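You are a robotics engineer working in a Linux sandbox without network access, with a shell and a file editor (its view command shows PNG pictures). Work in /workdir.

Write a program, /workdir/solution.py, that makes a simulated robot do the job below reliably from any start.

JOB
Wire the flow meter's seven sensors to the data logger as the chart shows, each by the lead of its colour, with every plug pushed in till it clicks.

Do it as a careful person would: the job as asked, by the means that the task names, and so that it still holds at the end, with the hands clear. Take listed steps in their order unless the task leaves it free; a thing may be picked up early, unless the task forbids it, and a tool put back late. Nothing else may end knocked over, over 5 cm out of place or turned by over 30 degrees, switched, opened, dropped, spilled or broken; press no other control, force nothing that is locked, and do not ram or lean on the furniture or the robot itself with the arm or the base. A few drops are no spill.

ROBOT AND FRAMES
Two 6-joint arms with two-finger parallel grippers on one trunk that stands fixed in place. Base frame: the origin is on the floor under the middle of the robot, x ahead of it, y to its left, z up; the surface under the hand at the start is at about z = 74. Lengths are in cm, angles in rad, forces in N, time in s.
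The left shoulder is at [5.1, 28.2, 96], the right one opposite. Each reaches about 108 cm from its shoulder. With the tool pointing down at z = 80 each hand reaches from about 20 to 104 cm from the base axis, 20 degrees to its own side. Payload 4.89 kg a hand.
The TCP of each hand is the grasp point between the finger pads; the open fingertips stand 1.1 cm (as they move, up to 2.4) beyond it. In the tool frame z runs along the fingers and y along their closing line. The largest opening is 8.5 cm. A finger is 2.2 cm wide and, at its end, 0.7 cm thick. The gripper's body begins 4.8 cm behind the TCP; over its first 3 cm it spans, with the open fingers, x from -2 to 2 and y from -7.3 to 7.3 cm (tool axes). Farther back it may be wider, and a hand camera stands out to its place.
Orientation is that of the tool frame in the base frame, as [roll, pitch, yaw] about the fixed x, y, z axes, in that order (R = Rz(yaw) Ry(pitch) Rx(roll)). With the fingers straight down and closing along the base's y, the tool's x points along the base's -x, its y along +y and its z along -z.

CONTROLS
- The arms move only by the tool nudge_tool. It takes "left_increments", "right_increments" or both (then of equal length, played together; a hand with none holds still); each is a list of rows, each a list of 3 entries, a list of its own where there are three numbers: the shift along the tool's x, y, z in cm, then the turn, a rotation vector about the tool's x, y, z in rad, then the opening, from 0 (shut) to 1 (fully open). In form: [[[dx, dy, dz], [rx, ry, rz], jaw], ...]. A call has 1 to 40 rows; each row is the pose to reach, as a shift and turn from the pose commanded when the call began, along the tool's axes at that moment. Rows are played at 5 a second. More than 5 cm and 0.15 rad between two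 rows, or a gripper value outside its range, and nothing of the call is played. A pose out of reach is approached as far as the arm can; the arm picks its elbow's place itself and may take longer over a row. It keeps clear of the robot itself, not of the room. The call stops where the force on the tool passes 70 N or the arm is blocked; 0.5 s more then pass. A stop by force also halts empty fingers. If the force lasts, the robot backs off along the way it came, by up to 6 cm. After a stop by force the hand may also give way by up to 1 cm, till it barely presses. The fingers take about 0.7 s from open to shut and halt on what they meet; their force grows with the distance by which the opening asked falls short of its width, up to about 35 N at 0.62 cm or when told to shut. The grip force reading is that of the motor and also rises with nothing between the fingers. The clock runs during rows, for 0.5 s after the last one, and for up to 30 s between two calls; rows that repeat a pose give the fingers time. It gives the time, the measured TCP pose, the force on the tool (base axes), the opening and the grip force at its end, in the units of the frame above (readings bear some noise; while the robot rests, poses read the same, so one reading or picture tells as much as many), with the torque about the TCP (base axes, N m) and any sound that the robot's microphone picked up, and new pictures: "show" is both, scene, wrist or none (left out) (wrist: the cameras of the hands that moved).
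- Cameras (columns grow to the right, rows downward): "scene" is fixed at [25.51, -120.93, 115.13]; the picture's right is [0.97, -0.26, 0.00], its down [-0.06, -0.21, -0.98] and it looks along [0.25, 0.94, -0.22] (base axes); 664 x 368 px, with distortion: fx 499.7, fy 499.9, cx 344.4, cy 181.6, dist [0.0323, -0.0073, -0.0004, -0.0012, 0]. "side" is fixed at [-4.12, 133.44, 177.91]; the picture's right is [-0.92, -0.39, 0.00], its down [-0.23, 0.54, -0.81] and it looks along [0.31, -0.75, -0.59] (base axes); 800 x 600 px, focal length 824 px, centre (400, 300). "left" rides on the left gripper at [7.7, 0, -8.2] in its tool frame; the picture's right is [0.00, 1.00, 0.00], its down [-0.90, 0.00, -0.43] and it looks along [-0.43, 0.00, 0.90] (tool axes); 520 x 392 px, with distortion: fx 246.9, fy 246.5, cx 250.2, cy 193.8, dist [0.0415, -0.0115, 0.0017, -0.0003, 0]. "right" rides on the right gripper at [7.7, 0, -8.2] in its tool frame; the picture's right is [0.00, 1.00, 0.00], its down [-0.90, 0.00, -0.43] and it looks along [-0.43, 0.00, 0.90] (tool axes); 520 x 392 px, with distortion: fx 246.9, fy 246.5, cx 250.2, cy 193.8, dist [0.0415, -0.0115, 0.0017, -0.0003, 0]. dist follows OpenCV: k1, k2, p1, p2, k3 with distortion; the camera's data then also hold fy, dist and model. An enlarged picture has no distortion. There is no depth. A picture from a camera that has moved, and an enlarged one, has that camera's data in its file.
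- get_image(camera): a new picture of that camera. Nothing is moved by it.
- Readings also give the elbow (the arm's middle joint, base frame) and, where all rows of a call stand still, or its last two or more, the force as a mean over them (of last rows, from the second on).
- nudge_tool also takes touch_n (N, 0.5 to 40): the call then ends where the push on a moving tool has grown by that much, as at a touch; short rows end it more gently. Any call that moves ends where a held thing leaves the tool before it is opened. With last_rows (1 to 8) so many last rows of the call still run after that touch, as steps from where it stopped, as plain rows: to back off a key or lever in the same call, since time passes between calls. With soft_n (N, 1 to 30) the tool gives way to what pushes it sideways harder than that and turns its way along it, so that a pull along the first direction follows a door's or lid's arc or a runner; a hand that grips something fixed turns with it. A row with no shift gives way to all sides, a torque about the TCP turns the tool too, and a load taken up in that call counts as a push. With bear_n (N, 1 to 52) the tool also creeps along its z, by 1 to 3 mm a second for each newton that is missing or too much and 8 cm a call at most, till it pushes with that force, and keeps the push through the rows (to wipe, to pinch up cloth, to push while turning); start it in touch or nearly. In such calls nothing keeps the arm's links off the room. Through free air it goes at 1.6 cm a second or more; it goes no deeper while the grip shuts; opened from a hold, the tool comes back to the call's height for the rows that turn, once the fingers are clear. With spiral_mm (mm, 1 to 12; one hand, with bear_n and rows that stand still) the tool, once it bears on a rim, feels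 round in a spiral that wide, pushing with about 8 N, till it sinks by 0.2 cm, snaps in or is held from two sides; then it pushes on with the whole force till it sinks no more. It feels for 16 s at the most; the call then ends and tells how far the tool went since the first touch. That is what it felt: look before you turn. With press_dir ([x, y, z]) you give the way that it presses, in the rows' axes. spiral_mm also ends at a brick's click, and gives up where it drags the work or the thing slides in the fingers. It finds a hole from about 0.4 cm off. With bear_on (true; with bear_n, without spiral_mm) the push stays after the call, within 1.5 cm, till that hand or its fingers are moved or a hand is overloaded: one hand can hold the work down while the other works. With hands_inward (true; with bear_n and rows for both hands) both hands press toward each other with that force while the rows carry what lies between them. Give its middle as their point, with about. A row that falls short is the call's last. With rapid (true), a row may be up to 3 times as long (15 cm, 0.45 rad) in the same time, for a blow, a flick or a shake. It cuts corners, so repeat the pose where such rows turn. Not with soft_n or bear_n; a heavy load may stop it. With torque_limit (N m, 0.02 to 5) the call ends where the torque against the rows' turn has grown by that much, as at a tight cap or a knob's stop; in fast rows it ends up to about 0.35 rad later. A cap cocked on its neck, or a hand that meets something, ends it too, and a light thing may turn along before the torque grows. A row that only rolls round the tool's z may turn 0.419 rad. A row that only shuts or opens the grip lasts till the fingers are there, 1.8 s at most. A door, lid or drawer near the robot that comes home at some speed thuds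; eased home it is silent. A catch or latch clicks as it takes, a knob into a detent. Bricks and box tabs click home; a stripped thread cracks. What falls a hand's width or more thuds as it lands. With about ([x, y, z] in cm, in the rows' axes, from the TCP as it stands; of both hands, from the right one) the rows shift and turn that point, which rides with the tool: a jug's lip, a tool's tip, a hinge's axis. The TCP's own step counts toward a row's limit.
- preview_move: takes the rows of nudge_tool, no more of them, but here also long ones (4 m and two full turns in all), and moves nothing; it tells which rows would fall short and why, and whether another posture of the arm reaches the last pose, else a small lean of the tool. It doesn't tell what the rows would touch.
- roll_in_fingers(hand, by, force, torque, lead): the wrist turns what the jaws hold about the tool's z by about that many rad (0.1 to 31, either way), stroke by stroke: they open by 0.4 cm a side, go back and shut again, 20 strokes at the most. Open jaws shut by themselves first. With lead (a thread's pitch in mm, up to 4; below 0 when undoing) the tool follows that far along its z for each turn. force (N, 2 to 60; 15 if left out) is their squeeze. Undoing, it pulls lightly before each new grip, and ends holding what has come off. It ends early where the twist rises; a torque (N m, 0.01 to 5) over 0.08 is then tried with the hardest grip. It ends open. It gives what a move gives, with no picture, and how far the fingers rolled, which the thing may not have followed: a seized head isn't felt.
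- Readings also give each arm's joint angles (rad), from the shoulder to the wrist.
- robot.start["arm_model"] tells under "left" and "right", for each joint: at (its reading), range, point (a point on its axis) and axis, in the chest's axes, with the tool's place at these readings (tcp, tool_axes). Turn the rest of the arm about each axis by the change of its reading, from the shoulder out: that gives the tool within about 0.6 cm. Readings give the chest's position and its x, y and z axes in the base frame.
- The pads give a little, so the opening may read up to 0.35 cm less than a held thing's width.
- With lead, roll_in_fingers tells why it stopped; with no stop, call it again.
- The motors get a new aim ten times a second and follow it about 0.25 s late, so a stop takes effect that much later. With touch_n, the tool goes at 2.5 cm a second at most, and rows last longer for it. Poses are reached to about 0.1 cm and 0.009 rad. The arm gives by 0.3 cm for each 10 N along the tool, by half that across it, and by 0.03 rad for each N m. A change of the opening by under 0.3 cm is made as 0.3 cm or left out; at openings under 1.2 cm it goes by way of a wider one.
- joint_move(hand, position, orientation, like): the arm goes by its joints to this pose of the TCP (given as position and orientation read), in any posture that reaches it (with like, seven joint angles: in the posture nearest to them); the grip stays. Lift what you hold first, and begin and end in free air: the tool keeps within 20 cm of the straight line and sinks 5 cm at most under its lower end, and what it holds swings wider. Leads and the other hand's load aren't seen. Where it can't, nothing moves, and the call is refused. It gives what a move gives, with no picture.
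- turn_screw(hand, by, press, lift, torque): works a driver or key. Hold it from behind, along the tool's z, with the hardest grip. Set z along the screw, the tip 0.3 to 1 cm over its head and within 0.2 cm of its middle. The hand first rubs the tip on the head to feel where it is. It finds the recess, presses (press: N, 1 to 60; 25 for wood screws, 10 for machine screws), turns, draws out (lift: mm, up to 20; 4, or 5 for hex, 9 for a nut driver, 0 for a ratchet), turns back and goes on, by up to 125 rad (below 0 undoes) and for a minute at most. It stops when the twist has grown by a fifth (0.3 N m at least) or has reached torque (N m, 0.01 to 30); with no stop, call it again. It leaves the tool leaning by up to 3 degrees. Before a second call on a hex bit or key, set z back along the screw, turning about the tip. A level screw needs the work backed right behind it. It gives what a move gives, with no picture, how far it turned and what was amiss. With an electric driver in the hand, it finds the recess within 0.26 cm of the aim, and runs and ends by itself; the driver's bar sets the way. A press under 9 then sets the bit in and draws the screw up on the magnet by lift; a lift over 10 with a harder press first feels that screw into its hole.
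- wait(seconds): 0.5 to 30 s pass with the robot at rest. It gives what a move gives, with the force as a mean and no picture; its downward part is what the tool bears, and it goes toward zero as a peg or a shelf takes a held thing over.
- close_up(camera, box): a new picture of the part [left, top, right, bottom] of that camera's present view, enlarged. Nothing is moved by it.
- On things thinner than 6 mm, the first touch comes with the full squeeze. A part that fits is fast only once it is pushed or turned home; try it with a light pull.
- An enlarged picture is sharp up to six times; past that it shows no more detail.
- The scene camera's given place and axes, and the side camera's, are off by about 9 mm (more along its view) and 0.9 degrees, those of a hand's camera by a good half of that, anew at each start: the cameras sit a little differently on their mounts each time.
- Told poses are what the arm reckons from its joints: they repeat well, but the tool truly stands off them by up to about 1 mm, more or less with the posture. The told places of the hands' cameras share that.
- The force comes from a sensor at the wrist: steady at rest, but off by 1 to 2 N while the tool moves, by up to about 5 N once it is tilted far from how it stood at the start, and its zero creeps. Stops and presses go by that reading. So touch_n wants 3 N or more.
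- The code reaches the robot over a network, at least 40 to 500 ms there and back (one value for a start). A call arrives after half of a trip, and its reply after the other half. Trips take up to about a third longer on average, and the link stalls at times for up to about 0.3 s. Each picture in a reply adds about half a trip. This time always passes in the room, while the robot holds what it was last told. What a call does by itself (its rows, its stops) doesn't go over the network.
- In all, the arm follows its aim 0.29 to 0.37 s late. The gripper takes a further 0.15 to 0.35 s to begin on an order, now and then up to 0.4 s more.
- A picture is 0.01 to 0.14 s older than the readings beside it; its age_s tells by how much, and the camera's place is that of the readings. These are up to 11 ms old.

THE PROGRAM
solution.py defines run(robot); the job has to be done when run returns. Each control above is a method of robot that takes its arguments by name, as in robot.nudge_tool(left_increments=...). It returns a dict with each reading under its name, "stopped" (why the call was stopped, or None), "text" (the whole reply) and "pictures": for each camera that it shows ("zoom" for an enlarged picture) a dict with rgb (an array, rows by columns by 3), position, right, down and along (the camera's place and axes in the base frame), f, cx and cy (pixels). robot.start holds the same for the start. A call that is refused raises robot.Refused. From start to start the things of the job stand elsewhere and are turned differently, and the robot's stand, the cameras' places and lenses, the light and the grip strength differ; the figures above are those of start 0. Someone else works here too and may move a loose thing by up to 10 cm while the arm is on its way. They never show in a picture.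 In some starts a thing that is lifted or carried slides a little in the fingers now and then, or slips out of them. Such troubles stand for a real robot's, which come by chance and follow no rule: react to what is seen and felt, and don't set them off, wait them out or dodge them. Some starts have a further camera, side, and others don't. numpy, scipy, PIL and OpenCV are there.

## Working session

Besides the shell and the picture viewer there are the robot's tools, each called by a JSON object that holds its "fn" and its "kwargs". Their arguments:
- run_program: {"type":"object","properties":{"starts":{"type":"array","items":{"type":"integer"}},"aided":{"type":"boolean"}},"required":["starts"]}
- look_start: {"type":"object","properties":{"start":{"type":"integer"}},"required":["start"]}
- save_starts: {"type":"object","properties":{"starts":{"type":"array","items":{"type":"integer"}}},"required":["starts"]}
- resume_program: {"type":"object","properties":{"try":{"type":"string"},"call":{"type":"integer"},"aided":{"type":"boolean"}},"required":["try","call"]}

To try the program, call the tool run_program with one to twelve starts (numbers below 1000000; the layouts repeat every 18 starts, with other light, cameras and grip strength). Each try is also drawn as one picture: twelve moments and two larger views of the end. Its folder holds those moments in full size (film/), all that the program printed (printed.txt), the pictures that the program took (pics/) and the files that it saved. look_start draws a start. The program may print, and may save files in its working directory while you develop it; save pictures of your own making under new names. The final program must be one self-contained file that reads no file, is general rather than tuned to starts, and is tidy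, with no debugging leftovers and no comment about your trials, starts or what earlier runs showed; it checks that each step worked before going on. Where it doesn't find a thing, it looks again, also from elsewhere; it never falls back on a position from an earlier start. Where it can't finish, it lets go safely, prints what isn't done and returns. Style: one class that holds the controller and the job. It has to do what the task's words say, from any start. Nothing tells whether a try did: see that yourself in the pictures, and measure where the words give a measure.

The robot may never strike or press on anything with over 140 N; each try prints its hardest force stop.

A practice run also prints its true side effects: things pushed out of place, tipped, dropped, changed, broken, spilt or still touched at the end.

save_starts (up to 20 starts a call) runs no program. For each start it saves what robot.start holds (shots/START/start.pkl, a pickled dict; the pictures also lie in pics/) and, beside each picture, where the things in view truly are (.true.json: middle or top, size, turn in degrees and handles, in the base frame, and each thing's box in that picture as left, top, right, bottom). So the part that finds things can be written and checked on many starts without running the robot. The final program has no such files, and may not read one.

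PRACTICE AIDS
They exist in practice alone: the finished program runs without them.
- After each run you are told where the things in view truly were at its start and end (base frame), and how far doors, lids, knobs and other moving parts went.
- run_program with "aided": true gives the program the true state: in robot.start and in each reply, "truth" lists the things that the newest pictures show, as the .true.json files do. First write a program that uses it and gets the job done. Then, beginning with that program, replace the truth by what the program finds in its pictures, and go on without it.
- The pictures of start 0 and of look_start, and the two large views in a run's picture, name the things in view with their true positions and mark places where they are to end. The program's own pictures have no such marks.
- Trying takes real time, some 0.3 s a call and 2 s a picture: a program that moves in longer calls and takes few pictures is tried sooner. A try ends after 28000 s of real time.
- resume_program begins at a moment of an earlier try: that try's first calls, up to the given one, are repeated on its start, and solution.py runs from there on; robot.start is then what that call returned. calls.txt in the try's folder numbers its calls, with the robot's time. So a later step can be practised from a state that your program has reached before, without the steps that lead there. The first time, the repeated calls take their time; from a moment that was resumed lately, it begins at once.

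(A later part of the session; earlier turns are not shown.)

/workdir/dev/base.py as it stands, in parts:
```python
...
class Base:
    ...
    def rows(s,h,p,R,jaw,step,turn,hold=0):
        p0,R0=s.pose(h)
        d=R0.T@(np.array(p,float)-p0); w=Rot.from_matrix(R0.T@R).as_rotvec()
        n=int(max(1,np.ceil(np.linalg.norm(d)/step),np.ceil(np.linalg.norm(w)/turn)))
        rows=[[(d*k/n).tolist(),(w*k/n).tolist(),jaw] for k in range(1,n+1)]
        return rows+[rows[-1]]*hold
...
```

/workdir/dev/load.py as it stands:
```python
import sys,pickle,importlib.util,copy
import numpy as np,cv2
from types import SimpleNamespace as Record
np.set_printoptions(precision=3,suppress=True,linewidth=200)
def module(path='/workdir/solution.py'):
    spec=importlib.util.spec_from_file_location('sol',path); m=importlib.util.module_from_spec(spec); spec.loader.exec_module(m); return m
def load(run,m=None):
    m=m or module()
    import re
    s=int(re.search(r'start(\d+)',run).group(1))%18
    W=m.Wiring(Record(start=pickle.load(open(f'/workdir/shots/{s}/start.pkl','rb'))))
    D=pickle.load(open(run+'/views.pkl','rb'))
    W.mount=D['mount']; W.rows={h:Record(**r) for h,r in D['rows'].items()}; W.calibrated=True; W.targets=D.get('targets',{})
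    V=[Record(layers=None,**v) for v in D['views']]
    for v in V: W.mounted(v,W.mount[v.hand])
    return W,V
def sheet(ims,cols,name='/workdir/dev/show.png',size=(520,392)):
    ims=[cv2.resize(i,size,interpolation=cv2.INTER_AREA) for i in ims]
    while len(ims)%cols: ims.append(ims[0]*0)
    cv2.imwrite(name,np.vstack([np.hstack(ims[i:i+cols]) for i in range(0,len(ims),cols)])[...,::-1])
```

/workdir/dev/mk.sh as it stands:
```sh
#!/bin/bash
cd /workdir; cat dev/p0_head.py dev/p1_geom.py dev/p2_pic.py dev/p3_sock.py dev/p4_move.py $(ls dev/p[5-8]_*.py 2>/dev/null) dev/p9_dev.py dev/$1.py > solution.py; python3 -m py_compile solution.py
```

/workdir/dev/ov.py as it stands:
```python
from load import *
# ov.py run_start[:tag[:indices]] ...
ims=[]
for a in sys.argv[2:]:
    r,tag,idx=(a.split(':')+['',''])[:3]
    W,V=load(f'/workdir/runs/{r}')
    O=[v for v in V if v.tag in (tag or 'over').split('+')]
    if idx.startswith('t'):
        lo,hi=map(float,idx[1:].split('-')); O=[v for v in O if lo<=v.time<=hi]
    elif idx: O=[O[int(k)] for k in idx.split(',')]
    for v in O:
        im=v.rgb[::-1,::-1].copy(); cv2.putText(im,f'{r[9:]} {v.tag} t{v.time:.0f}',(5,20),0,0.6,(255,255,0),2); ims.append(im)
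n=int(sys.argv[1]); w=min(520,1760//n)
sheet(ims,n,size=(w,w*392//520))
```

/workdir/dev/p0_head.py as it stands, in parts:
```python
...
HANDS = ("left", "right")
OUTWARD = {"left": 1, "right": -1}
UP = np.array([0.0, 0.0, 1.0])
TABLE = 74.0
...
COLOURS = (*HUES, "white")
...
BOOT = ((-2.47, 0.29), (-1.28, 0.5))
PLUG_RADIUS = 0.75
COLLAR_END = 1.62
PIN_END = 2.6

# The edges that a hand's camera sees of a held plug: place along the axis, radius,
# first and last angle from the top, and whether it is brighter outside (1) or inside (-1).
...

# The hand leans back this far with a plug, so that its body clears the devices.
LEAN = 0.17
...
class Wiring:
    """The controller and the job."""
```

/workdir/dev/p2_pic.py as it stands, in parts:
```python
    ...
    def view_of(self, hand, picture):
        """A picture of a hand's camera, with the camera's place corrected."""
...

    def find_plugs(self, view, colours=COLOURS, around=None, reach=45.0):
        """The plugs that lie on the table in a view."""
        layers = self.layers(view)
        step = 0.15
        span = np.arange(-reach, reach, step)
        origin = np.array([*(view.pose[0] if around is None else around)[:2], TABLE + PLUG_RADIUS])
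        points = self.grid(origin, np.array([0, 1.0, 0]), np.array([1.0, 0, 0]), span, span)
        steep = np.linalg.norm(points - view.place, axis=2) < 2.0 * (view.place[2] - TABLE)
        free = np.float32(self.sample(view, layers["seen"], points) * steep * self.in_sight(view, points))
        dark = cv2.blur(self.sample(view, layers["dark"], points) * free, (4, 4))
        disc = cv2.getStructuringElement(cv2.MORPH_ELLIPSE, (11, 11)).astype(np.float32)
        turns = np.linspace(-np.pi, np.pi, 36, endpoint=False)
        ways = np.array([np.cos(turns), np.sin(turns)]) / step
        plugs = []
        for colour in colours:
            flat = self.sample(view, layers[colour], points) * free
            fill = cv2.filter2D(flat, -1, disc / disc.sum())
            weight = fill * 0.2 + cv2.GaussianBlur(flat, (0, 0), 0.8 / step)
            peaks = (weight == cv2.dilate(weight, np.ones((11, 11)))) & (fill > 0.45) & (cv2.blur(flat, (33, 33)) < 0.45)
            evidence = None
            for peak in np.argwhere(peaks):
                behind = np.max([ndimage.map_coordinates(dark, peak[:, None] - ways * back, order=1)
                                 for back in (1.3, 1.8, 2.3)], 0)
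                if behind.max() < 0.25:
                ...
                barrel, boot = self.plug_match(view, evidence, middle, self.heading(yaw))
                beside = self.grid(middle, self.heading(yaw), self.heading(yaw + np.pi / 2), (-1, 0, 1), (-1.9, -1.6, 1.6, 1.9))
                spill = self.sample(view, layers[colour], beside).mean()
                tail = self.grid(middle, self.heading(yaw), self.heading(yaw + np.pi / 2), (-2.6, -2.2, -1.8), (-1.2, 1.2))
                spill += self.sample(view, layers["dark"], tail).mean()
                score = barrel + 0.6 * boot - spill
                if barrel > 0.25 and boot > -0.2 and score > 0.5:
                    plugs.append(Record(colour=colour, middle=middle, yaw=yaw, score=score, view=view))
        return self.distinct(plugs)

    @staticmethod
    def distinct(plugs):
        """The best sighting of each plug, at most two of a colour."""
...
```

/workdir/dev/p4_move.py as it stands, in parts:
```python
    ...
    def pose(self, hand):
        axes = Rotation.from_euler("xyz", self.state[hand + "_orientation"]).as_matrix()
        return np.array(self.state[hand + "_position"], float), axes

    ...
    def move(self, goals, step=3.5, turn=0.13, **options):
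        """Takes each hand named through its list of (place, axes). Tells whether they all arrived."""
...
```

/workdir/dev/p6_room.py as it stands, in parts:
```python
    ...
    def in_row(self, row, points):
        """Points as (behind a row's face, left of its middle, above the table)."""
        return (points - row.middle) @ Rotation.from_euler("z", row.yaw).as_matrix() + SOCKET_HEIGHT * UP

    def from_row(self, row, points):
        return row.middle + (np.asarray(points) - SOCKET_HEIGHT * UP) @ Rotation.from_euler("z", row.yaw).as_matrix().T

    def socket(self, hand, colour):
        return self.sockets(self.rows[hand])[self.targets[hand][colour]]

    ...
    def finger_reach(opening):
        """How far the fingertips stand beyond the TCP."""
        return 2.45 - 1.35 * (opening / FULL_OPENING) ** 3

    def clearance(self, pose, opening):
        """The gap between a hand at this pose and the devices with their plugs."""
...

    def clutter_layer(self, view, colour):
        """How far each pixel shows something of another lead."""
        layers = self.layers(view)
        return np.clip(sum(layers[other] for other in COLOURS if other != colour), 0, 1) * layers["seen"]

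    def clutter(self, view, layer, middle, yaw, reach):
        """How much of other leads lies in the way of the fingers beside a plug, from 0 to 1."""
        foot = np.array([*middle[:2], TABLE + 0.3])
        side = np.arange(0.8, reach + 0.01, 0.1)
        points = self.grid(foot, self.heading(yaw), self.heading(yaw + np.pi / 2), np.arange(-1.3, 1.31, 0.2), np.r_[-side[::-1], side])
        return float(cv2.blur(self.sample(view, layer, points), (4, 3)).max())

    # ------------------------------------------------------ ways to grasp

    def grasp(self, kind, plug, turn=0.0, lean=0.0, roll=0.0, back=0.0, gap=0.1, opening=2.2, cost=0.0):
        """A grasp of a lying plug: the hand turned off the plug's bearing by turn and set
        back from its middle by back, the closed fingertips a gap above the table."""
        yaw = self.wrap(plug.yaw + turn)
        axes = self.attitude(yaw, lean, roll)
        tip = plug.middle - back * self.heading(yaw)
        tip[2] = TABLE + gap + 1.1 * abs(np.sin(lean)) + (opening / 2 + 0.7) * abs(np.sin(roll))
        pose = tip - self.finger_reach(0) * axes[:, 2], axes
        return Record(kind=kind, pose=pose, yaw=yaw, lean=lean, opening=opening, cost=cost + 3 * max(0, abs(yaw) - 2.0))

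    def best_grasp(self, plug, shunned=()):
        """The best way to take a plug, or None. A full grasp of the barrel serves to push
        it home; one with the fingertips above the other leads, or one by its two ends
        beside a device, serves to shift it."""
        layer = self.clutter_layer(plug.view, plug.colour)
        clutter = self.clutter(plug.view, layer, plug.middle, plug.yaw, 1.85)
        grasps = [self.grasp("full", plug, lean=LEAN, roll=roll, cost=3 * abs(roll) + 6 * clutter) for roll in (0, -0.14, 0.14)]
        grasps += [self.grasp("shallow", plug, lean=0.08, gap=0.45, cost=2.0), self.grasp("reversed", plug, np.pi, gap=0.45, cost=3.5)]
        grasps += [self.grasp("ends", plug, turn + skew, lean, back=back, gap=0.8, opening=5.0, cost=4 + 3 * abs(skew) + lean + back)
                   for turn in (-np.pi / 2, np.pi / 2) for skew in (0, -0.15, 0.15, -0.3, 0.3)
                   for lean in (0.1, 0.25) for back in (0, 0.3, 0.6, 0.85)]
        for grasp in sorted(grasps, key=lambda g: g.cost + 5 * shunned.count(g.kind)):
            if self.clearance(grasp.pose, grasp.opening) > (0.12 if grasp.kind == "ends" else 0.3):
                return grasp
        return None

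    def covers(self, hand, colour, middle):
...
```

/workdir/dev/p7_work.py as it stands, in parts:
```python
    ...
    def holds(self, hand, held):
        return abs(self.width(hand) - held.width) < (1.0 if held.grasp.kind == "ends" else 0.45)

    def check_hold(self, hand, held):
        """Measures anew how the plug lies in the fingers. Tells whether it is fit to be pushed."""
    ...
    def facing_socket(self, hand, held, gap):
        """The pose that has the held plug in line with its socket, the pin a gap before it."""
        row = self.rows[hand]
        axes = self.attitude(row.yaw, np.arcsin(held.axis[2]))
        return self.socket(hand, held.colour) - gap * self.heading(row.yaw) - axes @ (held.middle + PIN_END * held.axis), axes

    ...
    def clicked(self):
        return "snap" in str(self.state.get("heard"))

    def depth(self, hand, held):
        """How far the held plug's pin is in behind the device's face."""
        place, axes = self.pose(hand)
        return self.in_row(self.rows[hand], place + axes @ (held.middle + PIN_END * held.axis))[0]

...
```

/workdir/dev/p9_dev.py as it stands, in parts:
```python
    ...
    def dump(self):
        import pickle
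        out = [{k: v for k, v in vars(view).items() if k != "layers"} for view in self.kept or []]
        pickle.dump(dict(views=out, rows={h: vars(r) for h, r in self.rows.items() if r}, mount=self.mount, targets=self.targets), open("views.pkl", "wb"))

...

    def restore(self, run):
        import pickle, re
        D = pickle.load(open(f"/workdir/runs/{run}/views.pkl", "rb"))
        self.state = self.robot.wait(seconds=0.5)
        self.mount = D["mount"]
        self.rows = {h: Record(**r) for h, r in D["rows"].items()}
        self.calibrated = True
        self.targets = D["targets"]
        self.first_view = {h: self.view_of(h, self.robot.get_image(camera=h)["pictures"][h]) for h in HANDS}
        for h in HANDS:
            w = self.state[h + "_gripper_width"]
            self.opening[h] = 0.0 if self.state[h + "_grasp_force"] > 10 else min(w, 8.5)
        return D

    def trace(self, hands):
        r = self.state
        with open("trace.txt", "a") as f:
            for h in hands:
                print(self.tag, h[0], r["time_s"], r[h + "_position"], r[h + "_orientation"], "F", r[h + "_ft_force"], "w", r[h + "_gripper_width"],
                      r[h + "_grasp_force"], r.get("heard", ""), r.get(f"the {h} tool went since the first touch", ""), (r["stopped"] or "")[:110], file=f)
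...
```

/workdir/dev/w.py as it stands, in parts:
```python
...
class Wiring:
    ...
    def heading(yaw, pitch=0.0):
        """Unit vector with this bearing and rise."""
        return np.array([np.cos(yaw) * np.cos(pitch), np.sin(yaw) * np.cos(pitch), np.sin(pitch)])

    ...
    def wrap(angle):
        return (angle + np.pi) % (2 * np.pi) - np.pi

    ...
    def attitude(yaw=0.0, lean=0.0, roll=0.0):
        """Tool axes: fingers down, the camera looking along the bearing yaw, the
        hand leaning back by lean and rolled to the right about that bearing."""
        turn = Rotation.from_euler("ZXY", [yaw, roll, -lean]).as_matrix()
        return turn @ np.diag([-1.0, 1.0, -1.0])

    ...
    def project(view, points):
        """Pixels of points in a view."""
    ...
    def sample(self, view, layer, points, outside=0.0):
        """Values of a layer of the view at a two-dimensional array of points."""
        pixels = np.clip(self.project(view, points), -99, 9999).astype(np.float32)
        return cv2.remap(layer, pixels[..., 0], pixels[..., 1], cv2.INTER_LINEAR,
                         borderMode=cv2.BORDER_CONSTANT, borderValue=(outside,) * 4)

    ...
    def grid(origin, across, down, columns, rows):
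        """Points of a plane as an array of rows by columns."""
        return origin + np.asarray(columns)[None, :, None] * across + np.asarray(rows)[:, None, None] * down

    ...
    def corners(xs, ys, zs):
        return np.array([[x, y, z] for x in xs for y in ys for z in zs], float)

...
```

```bash
cd /workdir/dev; cat > x4.py <<'EOF'


def run(robot):
    job = Wiring(robot)
    job.restore("009_start13")
    h = "left"
    held = Record(colour="orange", middle=np.array([-0.12, 0, 2.04]), axis=np.array([-0.985, 0, 0.17]), width=1.4, grasp=Record(kind="full"))
    row = job.rows[h]
    left = job.heading(row.yaw + np.pi / 2)
    try:
        for dy, dz in ((0, 0), (0.1, 0), (-0.1, 0), (0, 0.1), (0, -0.1), (0.2, 0), (-0.2, 0), (0, 0.2), (0, -0.2), (0.3, 0), (0, 0.3), (0, -0.3), (0, 0)):
            job.tag = "held"
            ok = job.check_hold(h, held)
            def at(gap):
                p, a = job.facing_socket(h, held, gap)
                return p + dy * left + dz * UP, a
            job.tag = "push"
            job.move({h: [at(0.7)]}, step=0.4)
            job.move({h: [at(-0.9)]}, step=0.15, touch_n=4)
            d0 = job.depth(h, held)
            out = [job.clicked()]
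            for force in (20, 45):
                job.state = robot.nudge_tool(left_increments=[[[0, 0, 0], [0, 0, 0], 0.0]] * 8, bear_n=force, press_dir=(job.heading(row.yaw) @ job.pose(h)[1]).tolist())
                job.trace([h])
                out += [force, job.clicked(), round(job.depth(h, held), 2), job.state["left_ft_force"], round(job.state["left_orientation"][1], 2)]
                if job.clicked():
                    break
            print(dy, dz, ok, held.middle.round(2), held.axis.round(2), "touch", round(d0, 2), *out)
            job.tag = "pull"
            for _ in range(3):
                if job.move({h: [job.facing_socket(h, held, 1.5)]}, step=0.3):
                    break
            if not job.holds(h, held):
                break
    finally:
        job.dump()
EOF
./mk.sh x4
```

```text
(no output)
```

{"fn": "resume_program", "kwargs": {"try": "009_start13", "call": 30}}

```text
start 13: the program crashed; ended at 62 s after 0 calls; force stops 0; side effects: flow orange lead a is still touched; picture: runs/010_start13/film.png
truly, at the start (base frame, cm): red lead middle [46.8, -17.6, 74.2]; red plug middle [47.1, 14.3, 74.7], turned 179.0 degrees; red plug middle [46.4, -49.6, 74.7], turned -1.0 degrees; yellow lead middle [56.8, -0.5, 74.3]; yellow plug middle [55.8, 31.2, 74.7], turned 178.0 degrees; yellow plug middle [65.9, -30.3, 74.8], turned 26.0 degrees; blue lead middle [64.2, -10.3, 74.2]; blue plug middle [64.6, 21.7, 74.7], turned 179.0 degrees; blue plug middle [63.9, -42.2, 74.7], turned -1.0 degrees; green lead middle [53.2, -17.2, 74.2]; green plug middle [52.3, 14.8, 74.7], turned -178.0 degrees; green plug middle [54.7, -49.1, 74.7], turned 2.0 degrees; white lead middle [61.3, -1.4, 74.2]; white plug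 middle [62.7, 30.5, 74.7], turned 177.0 degrees; white plug middle [59.8, -33.4, 74.7], turned -3.0 degrees; purple lead middle [48.2, -1.3, 74.2]
truly, at the end (base frame, cm): red lead middle [46.8, -17.6, 74.2]; red plug middle [47.1, 14.3, 74.7], turned 179.0 degrees; red plug middle [46.4, -49.6, 74.7], turned -1.0 degrees; yellow lead middle [56.3, -0.6, 74.3]; yellow plug middle [55.7, 30.9, 74.7], turned 178.0 degrees; yellow plug middle [65.9, -30.3, 74.8], turned 26.0 degrees; blue lead middle [64.2, -10.3, 74.2]; blue plug middle [64.6, 21.7, 74.7], turned 179.0 degrees; blue plug middle [63.9, -42.2, 74.7], turned -1.0 degrees; green lead middle [53.1, -17.2, 74.2]; green plug middle [52.3, 14.8, 74.7], turned -178.0 degrees; green plug middle [54.7, -49.1, 74.7], turned 2.0 degrees; white lead middle [61.3, -1.4, 74.2]; white plug middle [62.7, 30.5, 74.7], turned 177.0 degrees; white plug middle [59.8, -33.4, 74.7], turned -3.0 degrees; purple lead middle [48.2, -1.3, 74.2]
Traceback (most recent call last):
  File "solution.py", line 1111, in run
    job = Wiring(robot)
  File "solution.py", line 403, in __init__
    self.first_view = {hand: self.view_of(hand, self.state["pictures"][hand]) for hand in HANDS}
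                                                ~~~~~~~~~~~~~~~~~~~~~~^^^^^^
KeyError: 'left'
```

```bash
cd /workdir/dev; python3 - <<'EOF'
s=open('p9_dev.py').read()
s=s.replace('''    def restore(self, run):
''','''    @classmethod
    def resumed(cls, robot, run):
        robot.start = dict(robot.wait(seconds=0.5), pictures={h: robot.get_image(camera=h)["pictures"][h] for h in HANDS})
        job = cls(robot)
        job.restore(run)
        return job

    def restore(self, run):
''').replace('''        self.state = self.robot.wait(seconds=0.5)
        self.mount = D["mount"]''','''        self.mount = D["mount"]''').replace('''        self.first_view = {h: self.view_of(h, self.robot.get_image(camera=h)["pictures"][h]) for h in HANDS}
''','')
open('p9_dev.py','w').write(s)
s=open('x4.py').read()
s=s.replace('''    job = Wiring(robot)
    job.restore("009_start13")''','''    job = Wiring.resumed(robot, "009_start13")''')
open('x4.py','w').write(s)
EOF
./mk.sh x4
```

```text
(no output)
```

{"fn": "resume_program", "kwargs": {"try": "009_start13", "call": 30}}

```text
start 13: the program ran to its end; ended at 198 s after 79 calls; force stops 0; side effects: flow orange lead a is still touched; picture: runs/011_start13/film.png
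truly, at the start (base frame, cm): red lead middle [46.8, -17.6, 74.2]; red plug middle [47.1, 14.3, 74.7], turned 179.0 degrees; red plug middle [46.4, -49.6, 74.7], turned -1.0 degrees; yellow lead middle [56.8, -0.5, 74.3]; yellow plug middle [55.8, 31.2, 74.7], turned 178.0 degrees; yellow plug middle [65.9, -30.3, 74.8], turned 26.0 degrees; blue lead middle [64.2, -10.3, 74.2]; blue plug middle [64.6, 21.7, 74.7], turned 179.0 degrees; blue plug middle [63.9, -42.2, 74.7], turned -1.0 degrees; green lead middle [53.2, -17.2, 74.2]; green plug middle [52.3, 14.8, 74.7], turned -178.0 degrees; green plug middle [54.7, -49.1, 74.7], turned 2.0 degrees; white lead middle [61.3, -1.4, 74.2]; white plug middle [62.7, 30.5, 74.7], turned 177.0 degrees; white plug middle [59.8, -33.4, 74.7], turned -3.0 degrees; purple lead middle [48.2, -1.3, 74.2]
truly, at the end (base frame, cm): red lead middle [46.8, -17.6, 74.2]; red plug middle [47.1, 14.3, 74.7], turned 179.0 degrees; red plug middle [46.4, -49.6, 74.7], turned -1.0 degrees; yellow lead middle [56.3, -0.7, 74.3]; yellow plug middle [55.7, 30.9, 74.7], turned 178.0 degrees; yellow plug middle [65.9, -30.3, 74.8], turned 26.0 degrees; blue lead middle [64.2, -10.3, 74.2]; blue plug middle [64.6, 21.7, 74.7], turned 179.0 degrees; blue plug middle [63.9, -42.2, 74.7], turned -1.0 degrees; green lead middle [53.1, -17.2, 74.2]; green plug middle [52.3, 14.8, 74.7], turned -178.0 degrees; green plug middle [54.7, -49.1, 74.7], turned 2.0 degrees; white lead middle [61.3, -1.4, 74.2]; white plug middle [62.7, 30.5, 74.7], turned 177.0 degrees; white plug middle [59.8, -33.4, 74.7], turned -3.0 degrees; purple lead middle [48.2, -1.3, 74.2]
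0 0 True [-0.08 -0.01  2.02] [-0.99  0.01  0.16] touch -0.18 False 20 True 0.79 [-20.3, 3.9, 5.1] 0.15
0.1 0 True [-0.11 -0.02  2.01] [-0.99  0.    0.15] touch 0.07 False 20 True 0.81 [-20.5, 0.6, 5.3] 0.14
-0.1 0 True [-0.08 -0.02  1.98] [-0.99  0.    0.15] touch -0.11 False 20 True 0.77 [-18.3, 5.7, 6.0] 0.14
0 0.1 True [-0.08 -0.01  1.95] [-0.99  0.    0.14] touch -0.11 False 20 True 0.78 [-19.8, 3.7, 5.9] 0.13
0 -0.1 True [-0.06 -0.03  1.97] [-0.99  0.    0.13] touch -0.03 False 20 True 0.77 [-19.2, 2.9, 8.1] 0.12
0.2 0 True [-0.09 -0.03  2.01] [-0.99  0.    0.11] touch 0.02 False 20 True 0.8 [-19.1, -2.8, 5.4] 0.1
-0.2 0 True [-0.1  -0.06  1.99] [-0.99  0.    0.1 ] touch 0.05 False 20 True 0.81 [-19.6, 5.0, 6.4] 0.09
0 0.2 True [-0.08 -0.04  1.95] [-1.   0.   0.1] touch 0.17 False 20 True 0.77 [-19.9, 2.9, 2.5] 0.08
0 -0.2 True [-0.12 -0.02  1.95] [-0.99  0.    0.1 ] touch -0.11 False 20 False -0.11 [-19.7, 2.7, 4.0] 0.08 45 False 0.53 [-38.9, 3.4, 0.0] 0.07
0.3 0 True [ 0.52 -0.03  1.88] [-1.    0.   -0.03] touch -0.09 False 20 False -0.09 [-19.9, 2.0, 5.0] -0.05 45 True 0.89 [-48.0, 1.2, 11.1] -0.05
0 0.3 True [ 0.59 -0.01  1.87] [-1.   -0.   -0.04] touch 0.07 False 20 True 0.78 [-20.1, 3.2, -2.4] -0.05
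0 -0.3 True [ 0.6  -0.03  1.87] [-1.    0.   -0.03] touch -0.11 False 20 False -0.11 [-19.5, 1.8, 3.9] -0.04 45 False 0.71 [-39.8, 3.3, -4.1] -0.06
0 0 False [ 1.33 -0.05  1.99] [-0.98 -0.   -0.19] touch -0.34 False 20 False -0.33 [-20.9, 6.3, 4.2] -0.2 45 False -0.33 [-45.4, 8.7, 9.0] -0.2
```

```bash
cd /workdir/runs; sed -n 1,14p 011_start13/trace.txt | cut -c1-170; for s in 0 1 5 13; do grep -A4 "take.*ends" 009_start$s/trace.txt | grep -v "^--" | awk 'NR%5==1||NR%5==3||NR%5==4' | cut -c1-130; done; python3 - <<'EOF'
import json,glob
for s in range(18):
    f=sorted(glob.glob(f'/workdir/shots/{s}/**/*.true.json',recursive=True))
    if s==0: print(f); print(str(json.load(open(f[0])))[:900])
EOF
```

```text
# 62.7 held orange [-0.12  0.    2.04] [-0.98  0.    0.17] -> [-0.08 -0.01  2.02] [-0.99  0.01  0.16] 0.86
push l 65.2 [63.76, -0.48, 79.47] [3.14, 0.168, 3.138] F [-0.1, 0.0, 0.0] w 1.4 29.9   
push l 67.0 [64.31, -0.5, 79.58] [3.14, 0.169, -3.137] F [-0.6, 0.2, -0.3] w 1.4 29.4   stopped in row 6 (left hand): the force on the tool changed by as much as was aske
push l 69.5 [65.32, -0.5, 79.63] [3.141, 0.149, -3.135] F [-20.3, 3.9, 5.1] w 1.4 29.7 snap  
pull l 71.9 [63.59, -0.59, 79.44] [3.142, 0.176, -3.141] F [0.7, 0.4, -0.3] w 1.4 30.5 pop  
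# 71.9 held orange [-0.08 -0.01  2.02] [-0.99  0.01  0.16] -> [-0.11 -0.02  2.01] [-0.99  0.    0.15] 0.85
push l 73.4 [63.81, -0.32, 79.51] [-3.142, 0.156, -3.133] F [0.1, 1.1, -0.5] w 1.4 29.8   
push l 75.5 [64.54, -0.44, 79.59] [-3.138, 0.16, 3.138] F [1.5, 0.3, 0.4] w 1.4 30.0   stopped in row 7 (left hand): the force on the tool changed by as much as was asked
push l 77.9 [65.32, -0.47, 79.64] [-3.14, 0.141, -3.138] F [-20.5, 0.6, 5.3] w 1.4 29.6 snap  
pull l 80.2 [63.66, -0.4, 79.38] [-3.142, 0.159, 3.14] F [0.3, 0.7, -0.6] w 1.4 29.6 pop  
# 80.2 held orange [-0.11 -0.02  2.01] [-0.99  0.    0.15] -> [-0.08 -0.02  1.98] [-0.99  0.    0.15] 0.84
push l 81.8 [63.77, -0.57, 79.47] [3.142, 0.159, -3.135] F [-0.1, -0.7, -0.2] w 1.4 29.4   
push l 83.6 [64.41, -0.52, 79.55] [3.136, 0.155, -3.135] F [0.1, 1.3, 2.1] w 1.4 29.9   stopped in row 6 (left hand): the force on the tool changed by as much as was aske
push l 86.0 [65.32, -0.51, 79.61] [3.131, 0.138, -3.135] F [-18.3, 5.7, 6.0] w 1.4 29.2 snap  
# 358.3 take blue True ('ends', 4.1)
pick r 362.4 [62.38, -29.2, 77.49] [3.138, 0.103, -2.99] F [-0.1, 0.0, 1.6] w 5.04 0.1   stopped in row 8 (right hand): the force 
pick r 363.9 [62.42, -29.13, 77.8] [3.14, 0.101, -2.99] F [-0.2, 2.4, 6.1] w 0.0 18.6   
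# 413.0 take blue True ('ends', 4.1)
pick r 416.9 [62.58, -29.18, 77.33] [-3.14, 0.101, -2.967] F [0.1, -0.1, 0.7] w 5.0 0.1   
pick r 418.4 [62.6, -29.19, 77.38] [-3.14, 0.101, -2.967] F [-0.6, -0.4, 0.8] w 3.08 34.7   
# 194.8 take blue True ('ends', 4.1)
pick l 198.6 [58.47, 24.12, 77.41] [3.14, 0.096, -3.105] F [0.3, 0.2, -0.1] w 5.0 0.0   
pick l 200.8 [58.46, 24.11, 77.44] [-3.14, 0.098, -3.105] F [0.0, -0.2, 0.9] w 3.0 33.0   
# 301.6 take blue True ('ends', 4.1)
pick r 305.3 [60.84, -38.66, 77.33] [3.142, 0.101, -3.102] F [-0.5, 0.6, 1.0] w 5.0 0.0   
pick r 306.9 [60.78, -38.66, 77.45] [3.142, 0.101, -3.102] F [-0.4, 0.9, 3.4] w 3.0 32.7   
# 455.6 take yellow True ('ends', 5.3)
pick r 459.4 [60.52, -30.53, 77.44] [3.142, 0.246, -3.101] F [0.0, 0.5, 0.8] w 5.0 0.1   
pick r 461.6 [60.52, -30.53, 77.45] [3.142, 0.246, -3.101] F [-0.2, 0.7, 1.1] w 2.96 33.3   
# 320.6 take blue True ('ends', 4.1)
pick r 324.1 [75.3, -35.38, 77.36] [3.138, 0.1, -2.971] F [0.3, -0.2, 0.2] w 5.04 0.0   
pick r 326.1 [75.3, -35.4, 77.37] [-3.142, 0.099, -2.971] F [-0.3, -0.2, 0.3] w 3.04 35.8   
# 225.0 take blue True ('ends', 4.1)
pick l 229.1 [64.31, 21.38, 77.4] [3.138, 0.098, 3.087] F [0.5, 0.4, 0.4] w 5.01 0.0   
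pick l 230.9 [64.3, 21.39, 77.43] [3.138, 0.098, 3.087] F [0.3, 0.3, 1.4] w 3.0 30.2   
# 418.4 take blue True ('ends', 4.1)
pick r 422.2 [63.86, -39.11, 77.3] [3.14, 0.103, -3.025] F [0.3, 0.4, 0.9] w 5.04 0.0   
pick r 424.5 [63.85, -39.13, 77.32] [3.14, 0.103, -3.026] F [0.2, 0.4, 0.3] w 3.08 29.3   
# 536.8 take yellow True ('ends', 4.7)
pick r 540.8 [65.33, -29.47, 77.48] [-3.141, 0.253, -3.019] F [0.3, 0.5, 0.8] w 5.01 0.1   
pick r 542.4 [65.31, -29.39, 77.73] [3.14, 0.255, -3.019] F [-0.2, 1.9, 4.4] w 0.0 20.5   
# 551.0 take yellow True ('ends', 5.0)
pick r 555.1 [65.3, -30.16, 77.45] [-3.138, 0.25, -3.054] F [-0.3, 0.0, 0.9] w 5.04 0.0   
pick r 556.9 [65.31, -30.08, 77.67] [-3.14, 0.253, -3.058] F [-0.7, 2.5, 5.6] w 0.0 19.7   
['/workdir/shots/0/pics/000_left.true.json', '/workdir/shots/0/pics/000_right.true.json', '/workdir/shots/0/pics/000_scene.true.json', '/workdir/shots/0/pics/000_side.true.json']
{'time_s': 0.0, 'things': [{'name': 'red lead', 'centre': [45.5, -1.7, 74.2], 'corners': [[45.6, 27.8, 74.7], [45.4, -31.2, 74.7], [45.4, -31.2, 74.7], [45.6, 27.8, 74.7]], 'top_z': 74.7, 'box': [-22, 6, 269, 21]}, {'name': 'red plug', 'centre': [45.6, 30.3, 74.7], 'size': [1.5, 1.5, 5.0], 'yaw': 180.0, 'tilt': 90, 'foot_top_z': [73.7, 75.7], 'box': [269, 10, 305, 24]}, {'name': 'red plug', 'centre': [45.3, -33.7, 74.7], 'size': [1.5, 1.5, 5.0], 'yaw': 0.0, 'tilt': 90, 'foot_top_z': [73.7, 75.7]}, {'name': 'yellow lead', 'centre': [54.3, 7.6, 74.2], 'corners': [[54.8, 37.1, 74.7], [53.9, -21.9, 74.7], [53.9, -21.9, 74.7], [54.8, 37.1, 74.7]], 'top_z': 74.7, 'box': [-22, 74, 325, 88]}, {'name': 'yellow plug', 'centre': [54.8, 39.5, 74.7], 'size': [1.5, 1.5, 5.0], 'yaw': 179.0, 'tilt': 90, 'foot_top_z': [73.7, 75.7], 'box': [324, 82, 357, 92]}, {'name': 'yellow plug',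 'centre': [53.9, -24.
```

```bash
cd /workdir/dev; python3 ov.py 3 009_start0:over:-1 009_start0:over:-3 009_start1:over:-1 009_start13:over:-1 009_start5:over:-1 009_start1:over:6
```

```text
(no output)
```

View /workdir/dev/show.png

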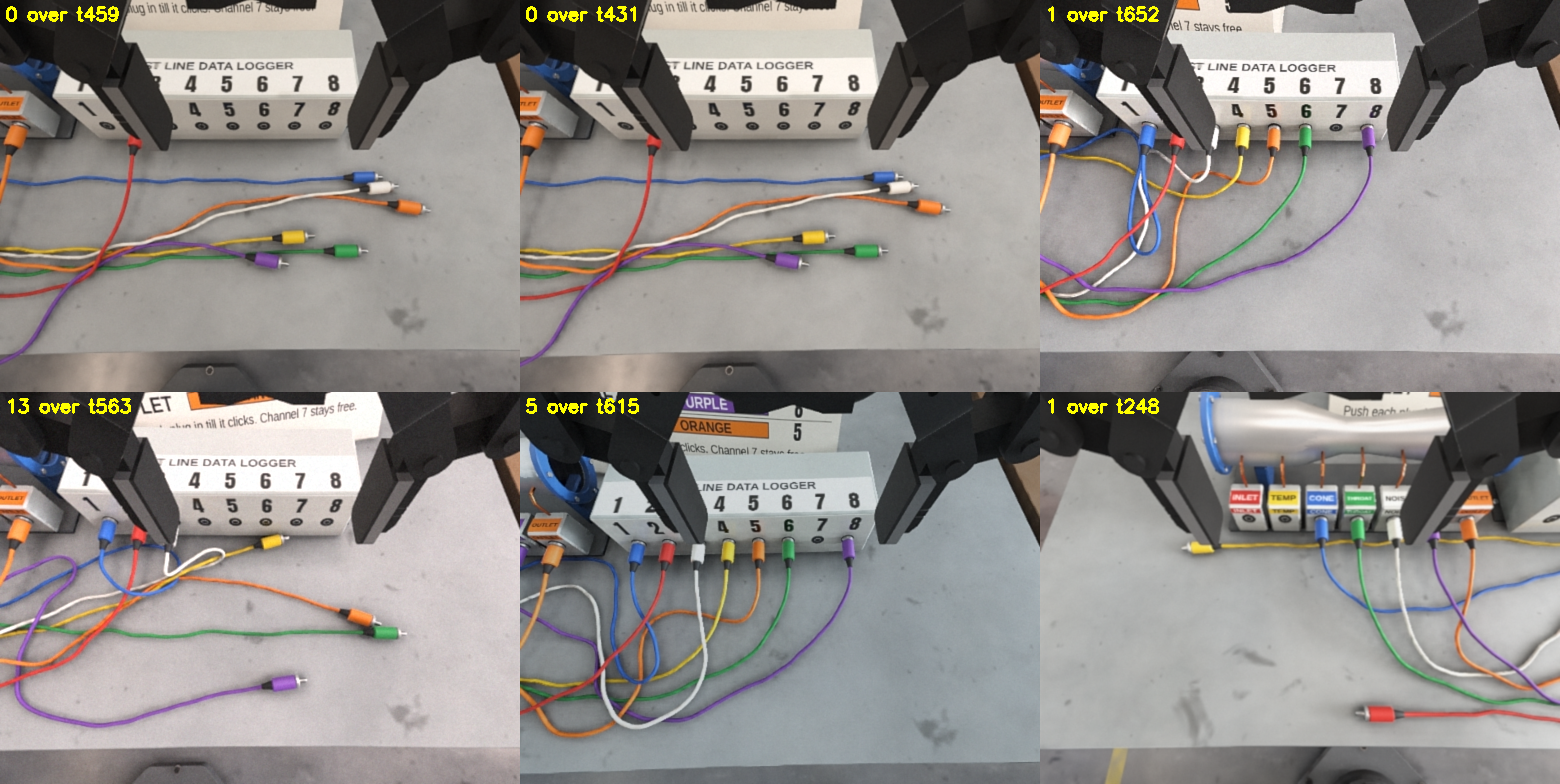

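```bash
cd /workdir/dev; mkdir -p old1; cp p*.py old1/; python3 - <<'EOF'
s=open('p0_head.py').read()
s=s.replace('''COLLAR_END = 1.62
PIN_END = 2.6
''','''PIN_END = 2.6
PIN_HOME = 0.78
''')
s=s.replace('''# The hand leans back''','''# What the fingers' opening may read in each kind of grasp.
GRASP_WIDTHS = {"full": (1.1, 2.0), "shallow": (1.1, 2.0), "reversed": (1.1, 2.0),
                "boot": (0.3, 1.3), "cord": (0.1, 0.65), "ends": (2.2, 5.2)}

# Places to look at the table from, as (toward the device, outward along it).
VIEWPOINTS = ((-8.5, 8), (-6, 22), (-6, -6), (-16, 12), (-12, 36), (-12, -16))

# The hand leans back''')
open('p0_head.py','w').write(s)

s=open('p2_pic.py').read()
s=s.replace('''        return self.distinct(plugs)
''','''        plugs = self.distinct(plugs)
        for plug in plugs:
            plug.others = [other for other in plugs if other is not plug]
        return plugs
''')
s=s.replace('def find_plugs(self, view, colours=COLOURS, around=None, reach=45.0):','def find_plugs(self, view, around=None, reach=45.0):').replace("        for colour in colours:\n            flat","        for colour in COLOURS:\n            flat")
s+='''
    def follow_cord(self, plug):
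        """Places where the cord behind a plug shows plainly, as (distance from
        the plug's middle, point, bearing toward the plug)."""
        layers = self.layers(plug.view)
        layer = layers[plug.colour] * layers["seen"]
        step, bends = 0.5, np.linspace(-0.24, 0.24, 5)
        trails = np.array([[[*(plug.middle + BOOT[0][0] * self.heading(plug.yaw))[:2], plug.yaw, 1.0]]])
        scores = np.zeros(1)
        for height in np.interp(np.arange(28), (0, 8), (PLUG_RADIUS, 0.3)):
            trails, bend = trails.repeat(len(bends), 0), np.tile(bends, len(trails))
            yaw = trails[:, -1, 2] + bend
            points = trails[:, -1, :2] - step * np.column_stack([np.cos(yaw), np.sin(yaw)])
            shown = self.sample(plug.view, layer, np.insert(points, 2, TABLE + height, axis=1)[None])[0]
            scores = scores.repeat(len(bends)) + shown - 4 * bend ** 2
            best = np.argsort(-scores)[:200]
            trails, scores = np.hstack([trails, np.column_stack([points, yaw, shown])[:, None]])[best], scores[best]
        places = []
        for k in range(3, len(trails[0]) - 2, 2):
            part = trails[0, k - 2:k + 3]
            if part[:, 3].mean() > 0.55 and np.ptp(part[:, 2]) < 0.6:
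                places.append((k * step - BOOT[0][0], np.append(part[:, :2].mean(0), TABLE), np.arctan2(*(part[-1] - part[0])[1::-1] * -1)))
        return places
'''
open('p2_pic.py','w').write(s)

s=open('p6_room.py').read()
i=s.index('    def clutter_layer(')
s=s[:i]+'''    def clutter_layer(self, view, colour):
        """How far each pixel shows something of another lead."""
        layers = self.layers(view)
        return np.clip(sum(layers[other] for other in COLOURS if other != colour), 0, 1) * layers["seen"]

    def clutter(self, view, layer, point, yaw, height, sides):
        """How much of other leads shows under the fingers' width at a point, from 0 to 1."""
        points = self.grid(np.append(point[:2], TABLE + height), self.heading(yaw), self.heading(yaw + np.pi / 2),
                           np.arange(-1.3, 1.31, 0.2), np.r_[-sides[::-1], sides])
        return float(cv2.blur(self.sample(view, layer, points), (4, 3)).max())

    def crowding(self, grasp, others):
        """How far other plugs reach into the room that the fingers need."""
        along = np.arange(-2.4, 2.7, 0.4)
        radii = np.interp(along, (-2.4, -1.3, -1.2, 1.6, 1.7), (0.3, 0.5, PLUG_RADIUS, PLUG_RADIUS, 0.3))
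        frame = Rotation.from_euler("z", grasp.yaw).as_matrix()[:, :2]
        gap = 0.15
        for other in others:
            local = np.abs((other.middle + np.outer(along, self.heading(other.yaw)) - grasp.tip) @ frame)
            gap = min(gap, (np.linalg.norm(np.maximum(local - (1.1, grasp.opening / 2 + 0.7), 0), axis=1) - radii).min())
        return 0.15 - gap

    # ------------------------------------------------------ ways to grasp

    def grasp(self, kind, point, bearing, cost=0.0, turn=0.0, lean=0.0, roll=0.0, gap=0.1, opening=2.2, behind=0.0, back=0.0):
        """A grasp of a lead at a point that is so far behind its plug's middle: the hand turned off
        the lead's bearing by turn and set back by back, the closed fingertips a gap above the table."""
        yaw = self.wrap(bearing + turn)
        axes = self.attitude(yaw, lean, roll)
        tip = point - back * self.heading(yaw)
        tip[2] = TABLE + gap + 1.1 * abs(np.sin(lean)) + (opening / 2 + 0.7) * abs(np.sin(roll))
        middle = np.append(point[:2], TABLE + PLUG_RADIUS) + behind * self.heading(bearing)
        return Record(kind=kind, pose=(tip - self.finger_reach(0) * axes[:, 2], axes), tip=tip, yaw=yaw, turn=turn, lean=lean,
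                      opening=opening, behind=behind, middle=middle, axis=self.heading(bearing),
                      cost=cost + 3 * abs(roll) + 3 * max(0, abs(yaw) - 2.0))

    def grasps(self, plug, shunned):
        """The ways to take a plug. A full or shallow grasp of the barrel serves to push it home.
        The others only serve to shift it: by its boot, its cord or, beside a device, its two ends."""
        view, middle, yaw = plug.view, plug.middle, plug.yaw
        layer = self.clutter_layer(view, plug.colour)
        beside = self.clutter(view, layer, middle, yaw, 0.3, np.arange(0.8, 1.9, 0.1))
        across = self.clutter(view, layer, middle, yaw, 1.5, np.arange(0.05, 0.4, 0.1))
        for roll in (0, -0.14, 0.14):
            yield self.grasp("full", middle, yaw, 6 * beside + 4 * across, lean=LEAN, roll=roll)
        yield self.grasp("shallow", middle, yaw, 2.0 + 4 * across, lean=0.08, gap=0.45)
        yield self.grasp("reversed", middle, yaw, 3.5 + 4 * across, np.pi, gap=0.45)
        boot = middle - 2.4 * self.heading(yaw)
        over_boot = self.clutter(view, layer, boot, yaw, 1.0, np.arange(0.05, 0.4, 0.1))
        for turn in (0, np.pi):
            yield self.grasp("boot", boot, yaw, 3.6 + 4 * over_boot, turn, gap=0.42, opening=1.6, behind=2.4)
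        for behind, point, bearing in self.follow_cord(plug):
            cost = 3.8 + 0.2 * abs(behind - 4 - 3 * shunned.count("cord"))
            cost += 8 * self.clutter(view, layer, point, bearing, 0.3, np.arange(0.05, 1.6, 0.1))
            for turn in (0, np.pi):
                for roll in (0, -0.12, 0.12):
                    yield self.grasp("cord", point, bearing, cost + 3 * abs(roll), turn, roll=roll, gap=-0.1 - abs(roll) / 2,
                                     opening=1.5, behind=behind)
        for skew in (0, -0.15, 0.15, -0.3, 0.3):
            for lean in (0.1, 0.17, 0.25):
                for back in (0, 0.3, 0.6, 0.85):
                    for turn in (-np.pi / 2, np.pi / 2):
                        yield self.grasp("ends", middle, yaw, 3.7 + 4 * abs(skew) + 4 * lean + back + 4 * across, turn + skew,
                                         lean, gap=0.9 - 2 * lean, opening=5.0, back=back)

    def best_grasp(self, plug, shunned):
        """The best way to take a plug, with kinds that have failed on it shunned; or None."""
        grasps = list(self.grasps(plug, shunned))
        near = [other for other in plug.others if np.linalg.norm(other.middle - plug.middle) < 20]
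        for grasp in grasps:
            grasp.cost += 12 * min(self.crowding(grasp, near), 0.6) + 3 * shunned.count(grasp.kind)
        for grasp in sorted(grasps, key=lambda g: g.cost):
            if self.clearance(grasp.pose, grasp.opening) > (0.12 if grasp.kind == "ends" else 0.3):
                return grasp
        return None

    def covers(self, hand, colour, middle):
        """Whether a lead seated on this side would come to lie over a plug at middle."""
        row = self.rows[hand]
        behind, left, _ = self.in_row(row, middle) - self.in_row(row, self.socket(hand, colour))
        return behind > -22 and left * OUTWARD[hand] < (6.5 if behind > -9 else 3.0)

    def free_spot(self, hand, plug, before):
        """A clear place near a plug to lay it down, as its middle and bearing: within its lead's
        reach, and out of the way of the leads that are to be seated before it."""
        row, side = self.rows[hand], OUTWARD[hand]
        layer = self.clutter_layer(plug.view, plug.colour)
        layer = np.maximum(layer, 0.5 * (1 - self.layers(plug.view)["seen"]))
        yaw = side * np.clip(side * plug.yaw if abs(plug.yaw) < 2 else 2, 0.0, 1.7)
        left = self.in_row(row, plug.middle)[1]
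        spots = self.from_row(row, self.corners(np.arange(-19, -5.9, 0.5), left + side * np.arange(-10, 14.1), (PLUG_RADIUS,)))
        anchors = [self.socket(other, plug.colour) for other in HANDS if plug.colour in self.seated[other]]
        along, aside = np.arange(-2.4, 2.7, 0.25), np.arange(-3, 3.1, 0.2)
        weight = np.interp(np.abs(aside), (2.0, 3.0), (1.0, 0.1))[:, None]

        def cost(spot):
            patch = self.grid(spot - 0.45 * UP, self.heading(yaw), self.heading(yaw + np.pi / 2), along, aside)
            crowd = (self.sample(plug.view, layer, patch, 0.5) * weight).mean()
            stretch = sum(max(0, np.linalg.norm(spot - anchor) - max(50, np.linalg.norm(plug.middle - anchor) - 1)) for anchor in anchors)
            return 100 * crowd + 2 * stretch + 0.1 * np.linalg.norm(spot - plug.middle) + 3 * sum(self.covers(hand, c, spot) for c in before)

        for spot in sorted(spots, key=cost):
            if self.clearance(self.grasp("full", spot, yaw, lean=LEAN).pose, 2.2) > 1.0:
                return spot, yaw
        return self.from_row(row, (-14, left, PLUG_RADIUS)), yaw
'''
open('p6_room.py','w').write(s)
EOF
./mk.sh x3; cat > t18.py <<'EOF'
from load import *
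import time
ims=[]
for r,k in (('009_start0',-1),('009_start13',-1),('009_start13',9),('009_start1',0),('009_start5',8),('009_start0',9)):
    W,V=load('/workdir/runs/'+r)
    v=[v for v in V if v.tag=='over'][k]
    W.seated=v.seated
    t=time.time(); P=W.find_plugs(v); t1=time.time()-t
    im=cv2.resize(v.rgb,None,fx=2,fy=2,interpolation=cv2.INTER_CUBIC)
    out=[]
    for p in P:
        for s,pt,b in W.follow_cord(p):
            a,c=W.project(v,[pt+0.3*np.array([0,0,1]),pt+0.3*np.array([0,0,1])+0.4*W.heading(b)])*2+0.5
            cv2.circle(im,tuple(int(x) for x in a),2,(0,0,0),-1)
        g=W.best_grasp(p,[])
        out.append((p.colour[0],g and (g.kind,round(g.cost,1),round(g.behind,1),g.lean)))
        if g:
            for sgn in (-1,1):
                c=W.corners((-1.1,1.1),(sgn*g.opening/2,sgn*(g.opening/2+0.7)),(0,))[[0,1,3,2]]
                pts=g.tip+c[:,:1]*W.heading(g.yaw)+c[:,1:2]*W.heading(g.yaw+np.pi/2)
                cv2.polylines(im,[np.int32(W.project(v,pts)*2+0.5)],True,(255,0,255),1)
    print(r,round(t1,2),round(time.time()-t,2),out)
    ims.append(im[::-1,::-1][200:700,100:1000].copy())
sheet(ims,2,size=(900,500))
EOF
python3 t18.py
```

```text
009_start0 0.65 0.86 [('y', ('shallow', 2.0, 0.0, 0.08)), ('g', ('full', 0.0, 0.0, 0.17)), ('p', ('shallow', 2.0, 0.0, 0.08)), ('b', ('boot', 3.6, 2.4, 0.0)), ('o', ('full', 0.1, 0.0, 0.17)), ('w', ('ends', 5.6, 0.0, 0.1))]
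009_start13 0.53 0.67 [('p', ('full', 0.0, 0.0, 0.17)), ('o', ('shallow', np.float64(4.5), 0.0, 0.08)), ('g', ('shallow', np.float64(3.7), 0.0, 0.08)), ('y', ('ends', 4.7, 0.0, 0.17))]
009_start13 0.31 0.31 []
009_start1 0.54 0.76 [('o', ('full', 0.0, 0.0, 0.17)), ('g', ('full', 0.0, 0.0, 0.17)), ('w', ('full', 0.0, 0.0, 0.17)), ('b', ('ends', 4.3, 0.0, 0.1)), ('p', ('full', 0.2, 0.0, 0.17)), ('r', ('full', 0.1, 0.0, 0.17))]
009_start5 0.6 0.88 [('y', ('full', 0.0, 0.0, 0.17)), ('r', ('shallow', 2.0, 0.0, 0.08)), ('o', ('full', 0.0, 0.0, 0.17)), ('p', ('full', 0.2, 0.0, 0.17)), ('g', ('full', 0.0, 0.0, 0.17)), ('w', ('shallow', 2.0, 0.0, 0.08)), ('b', ('ends', 4.1, 0.0, 0.1))]
009_start0 0.37 0.37 []
```

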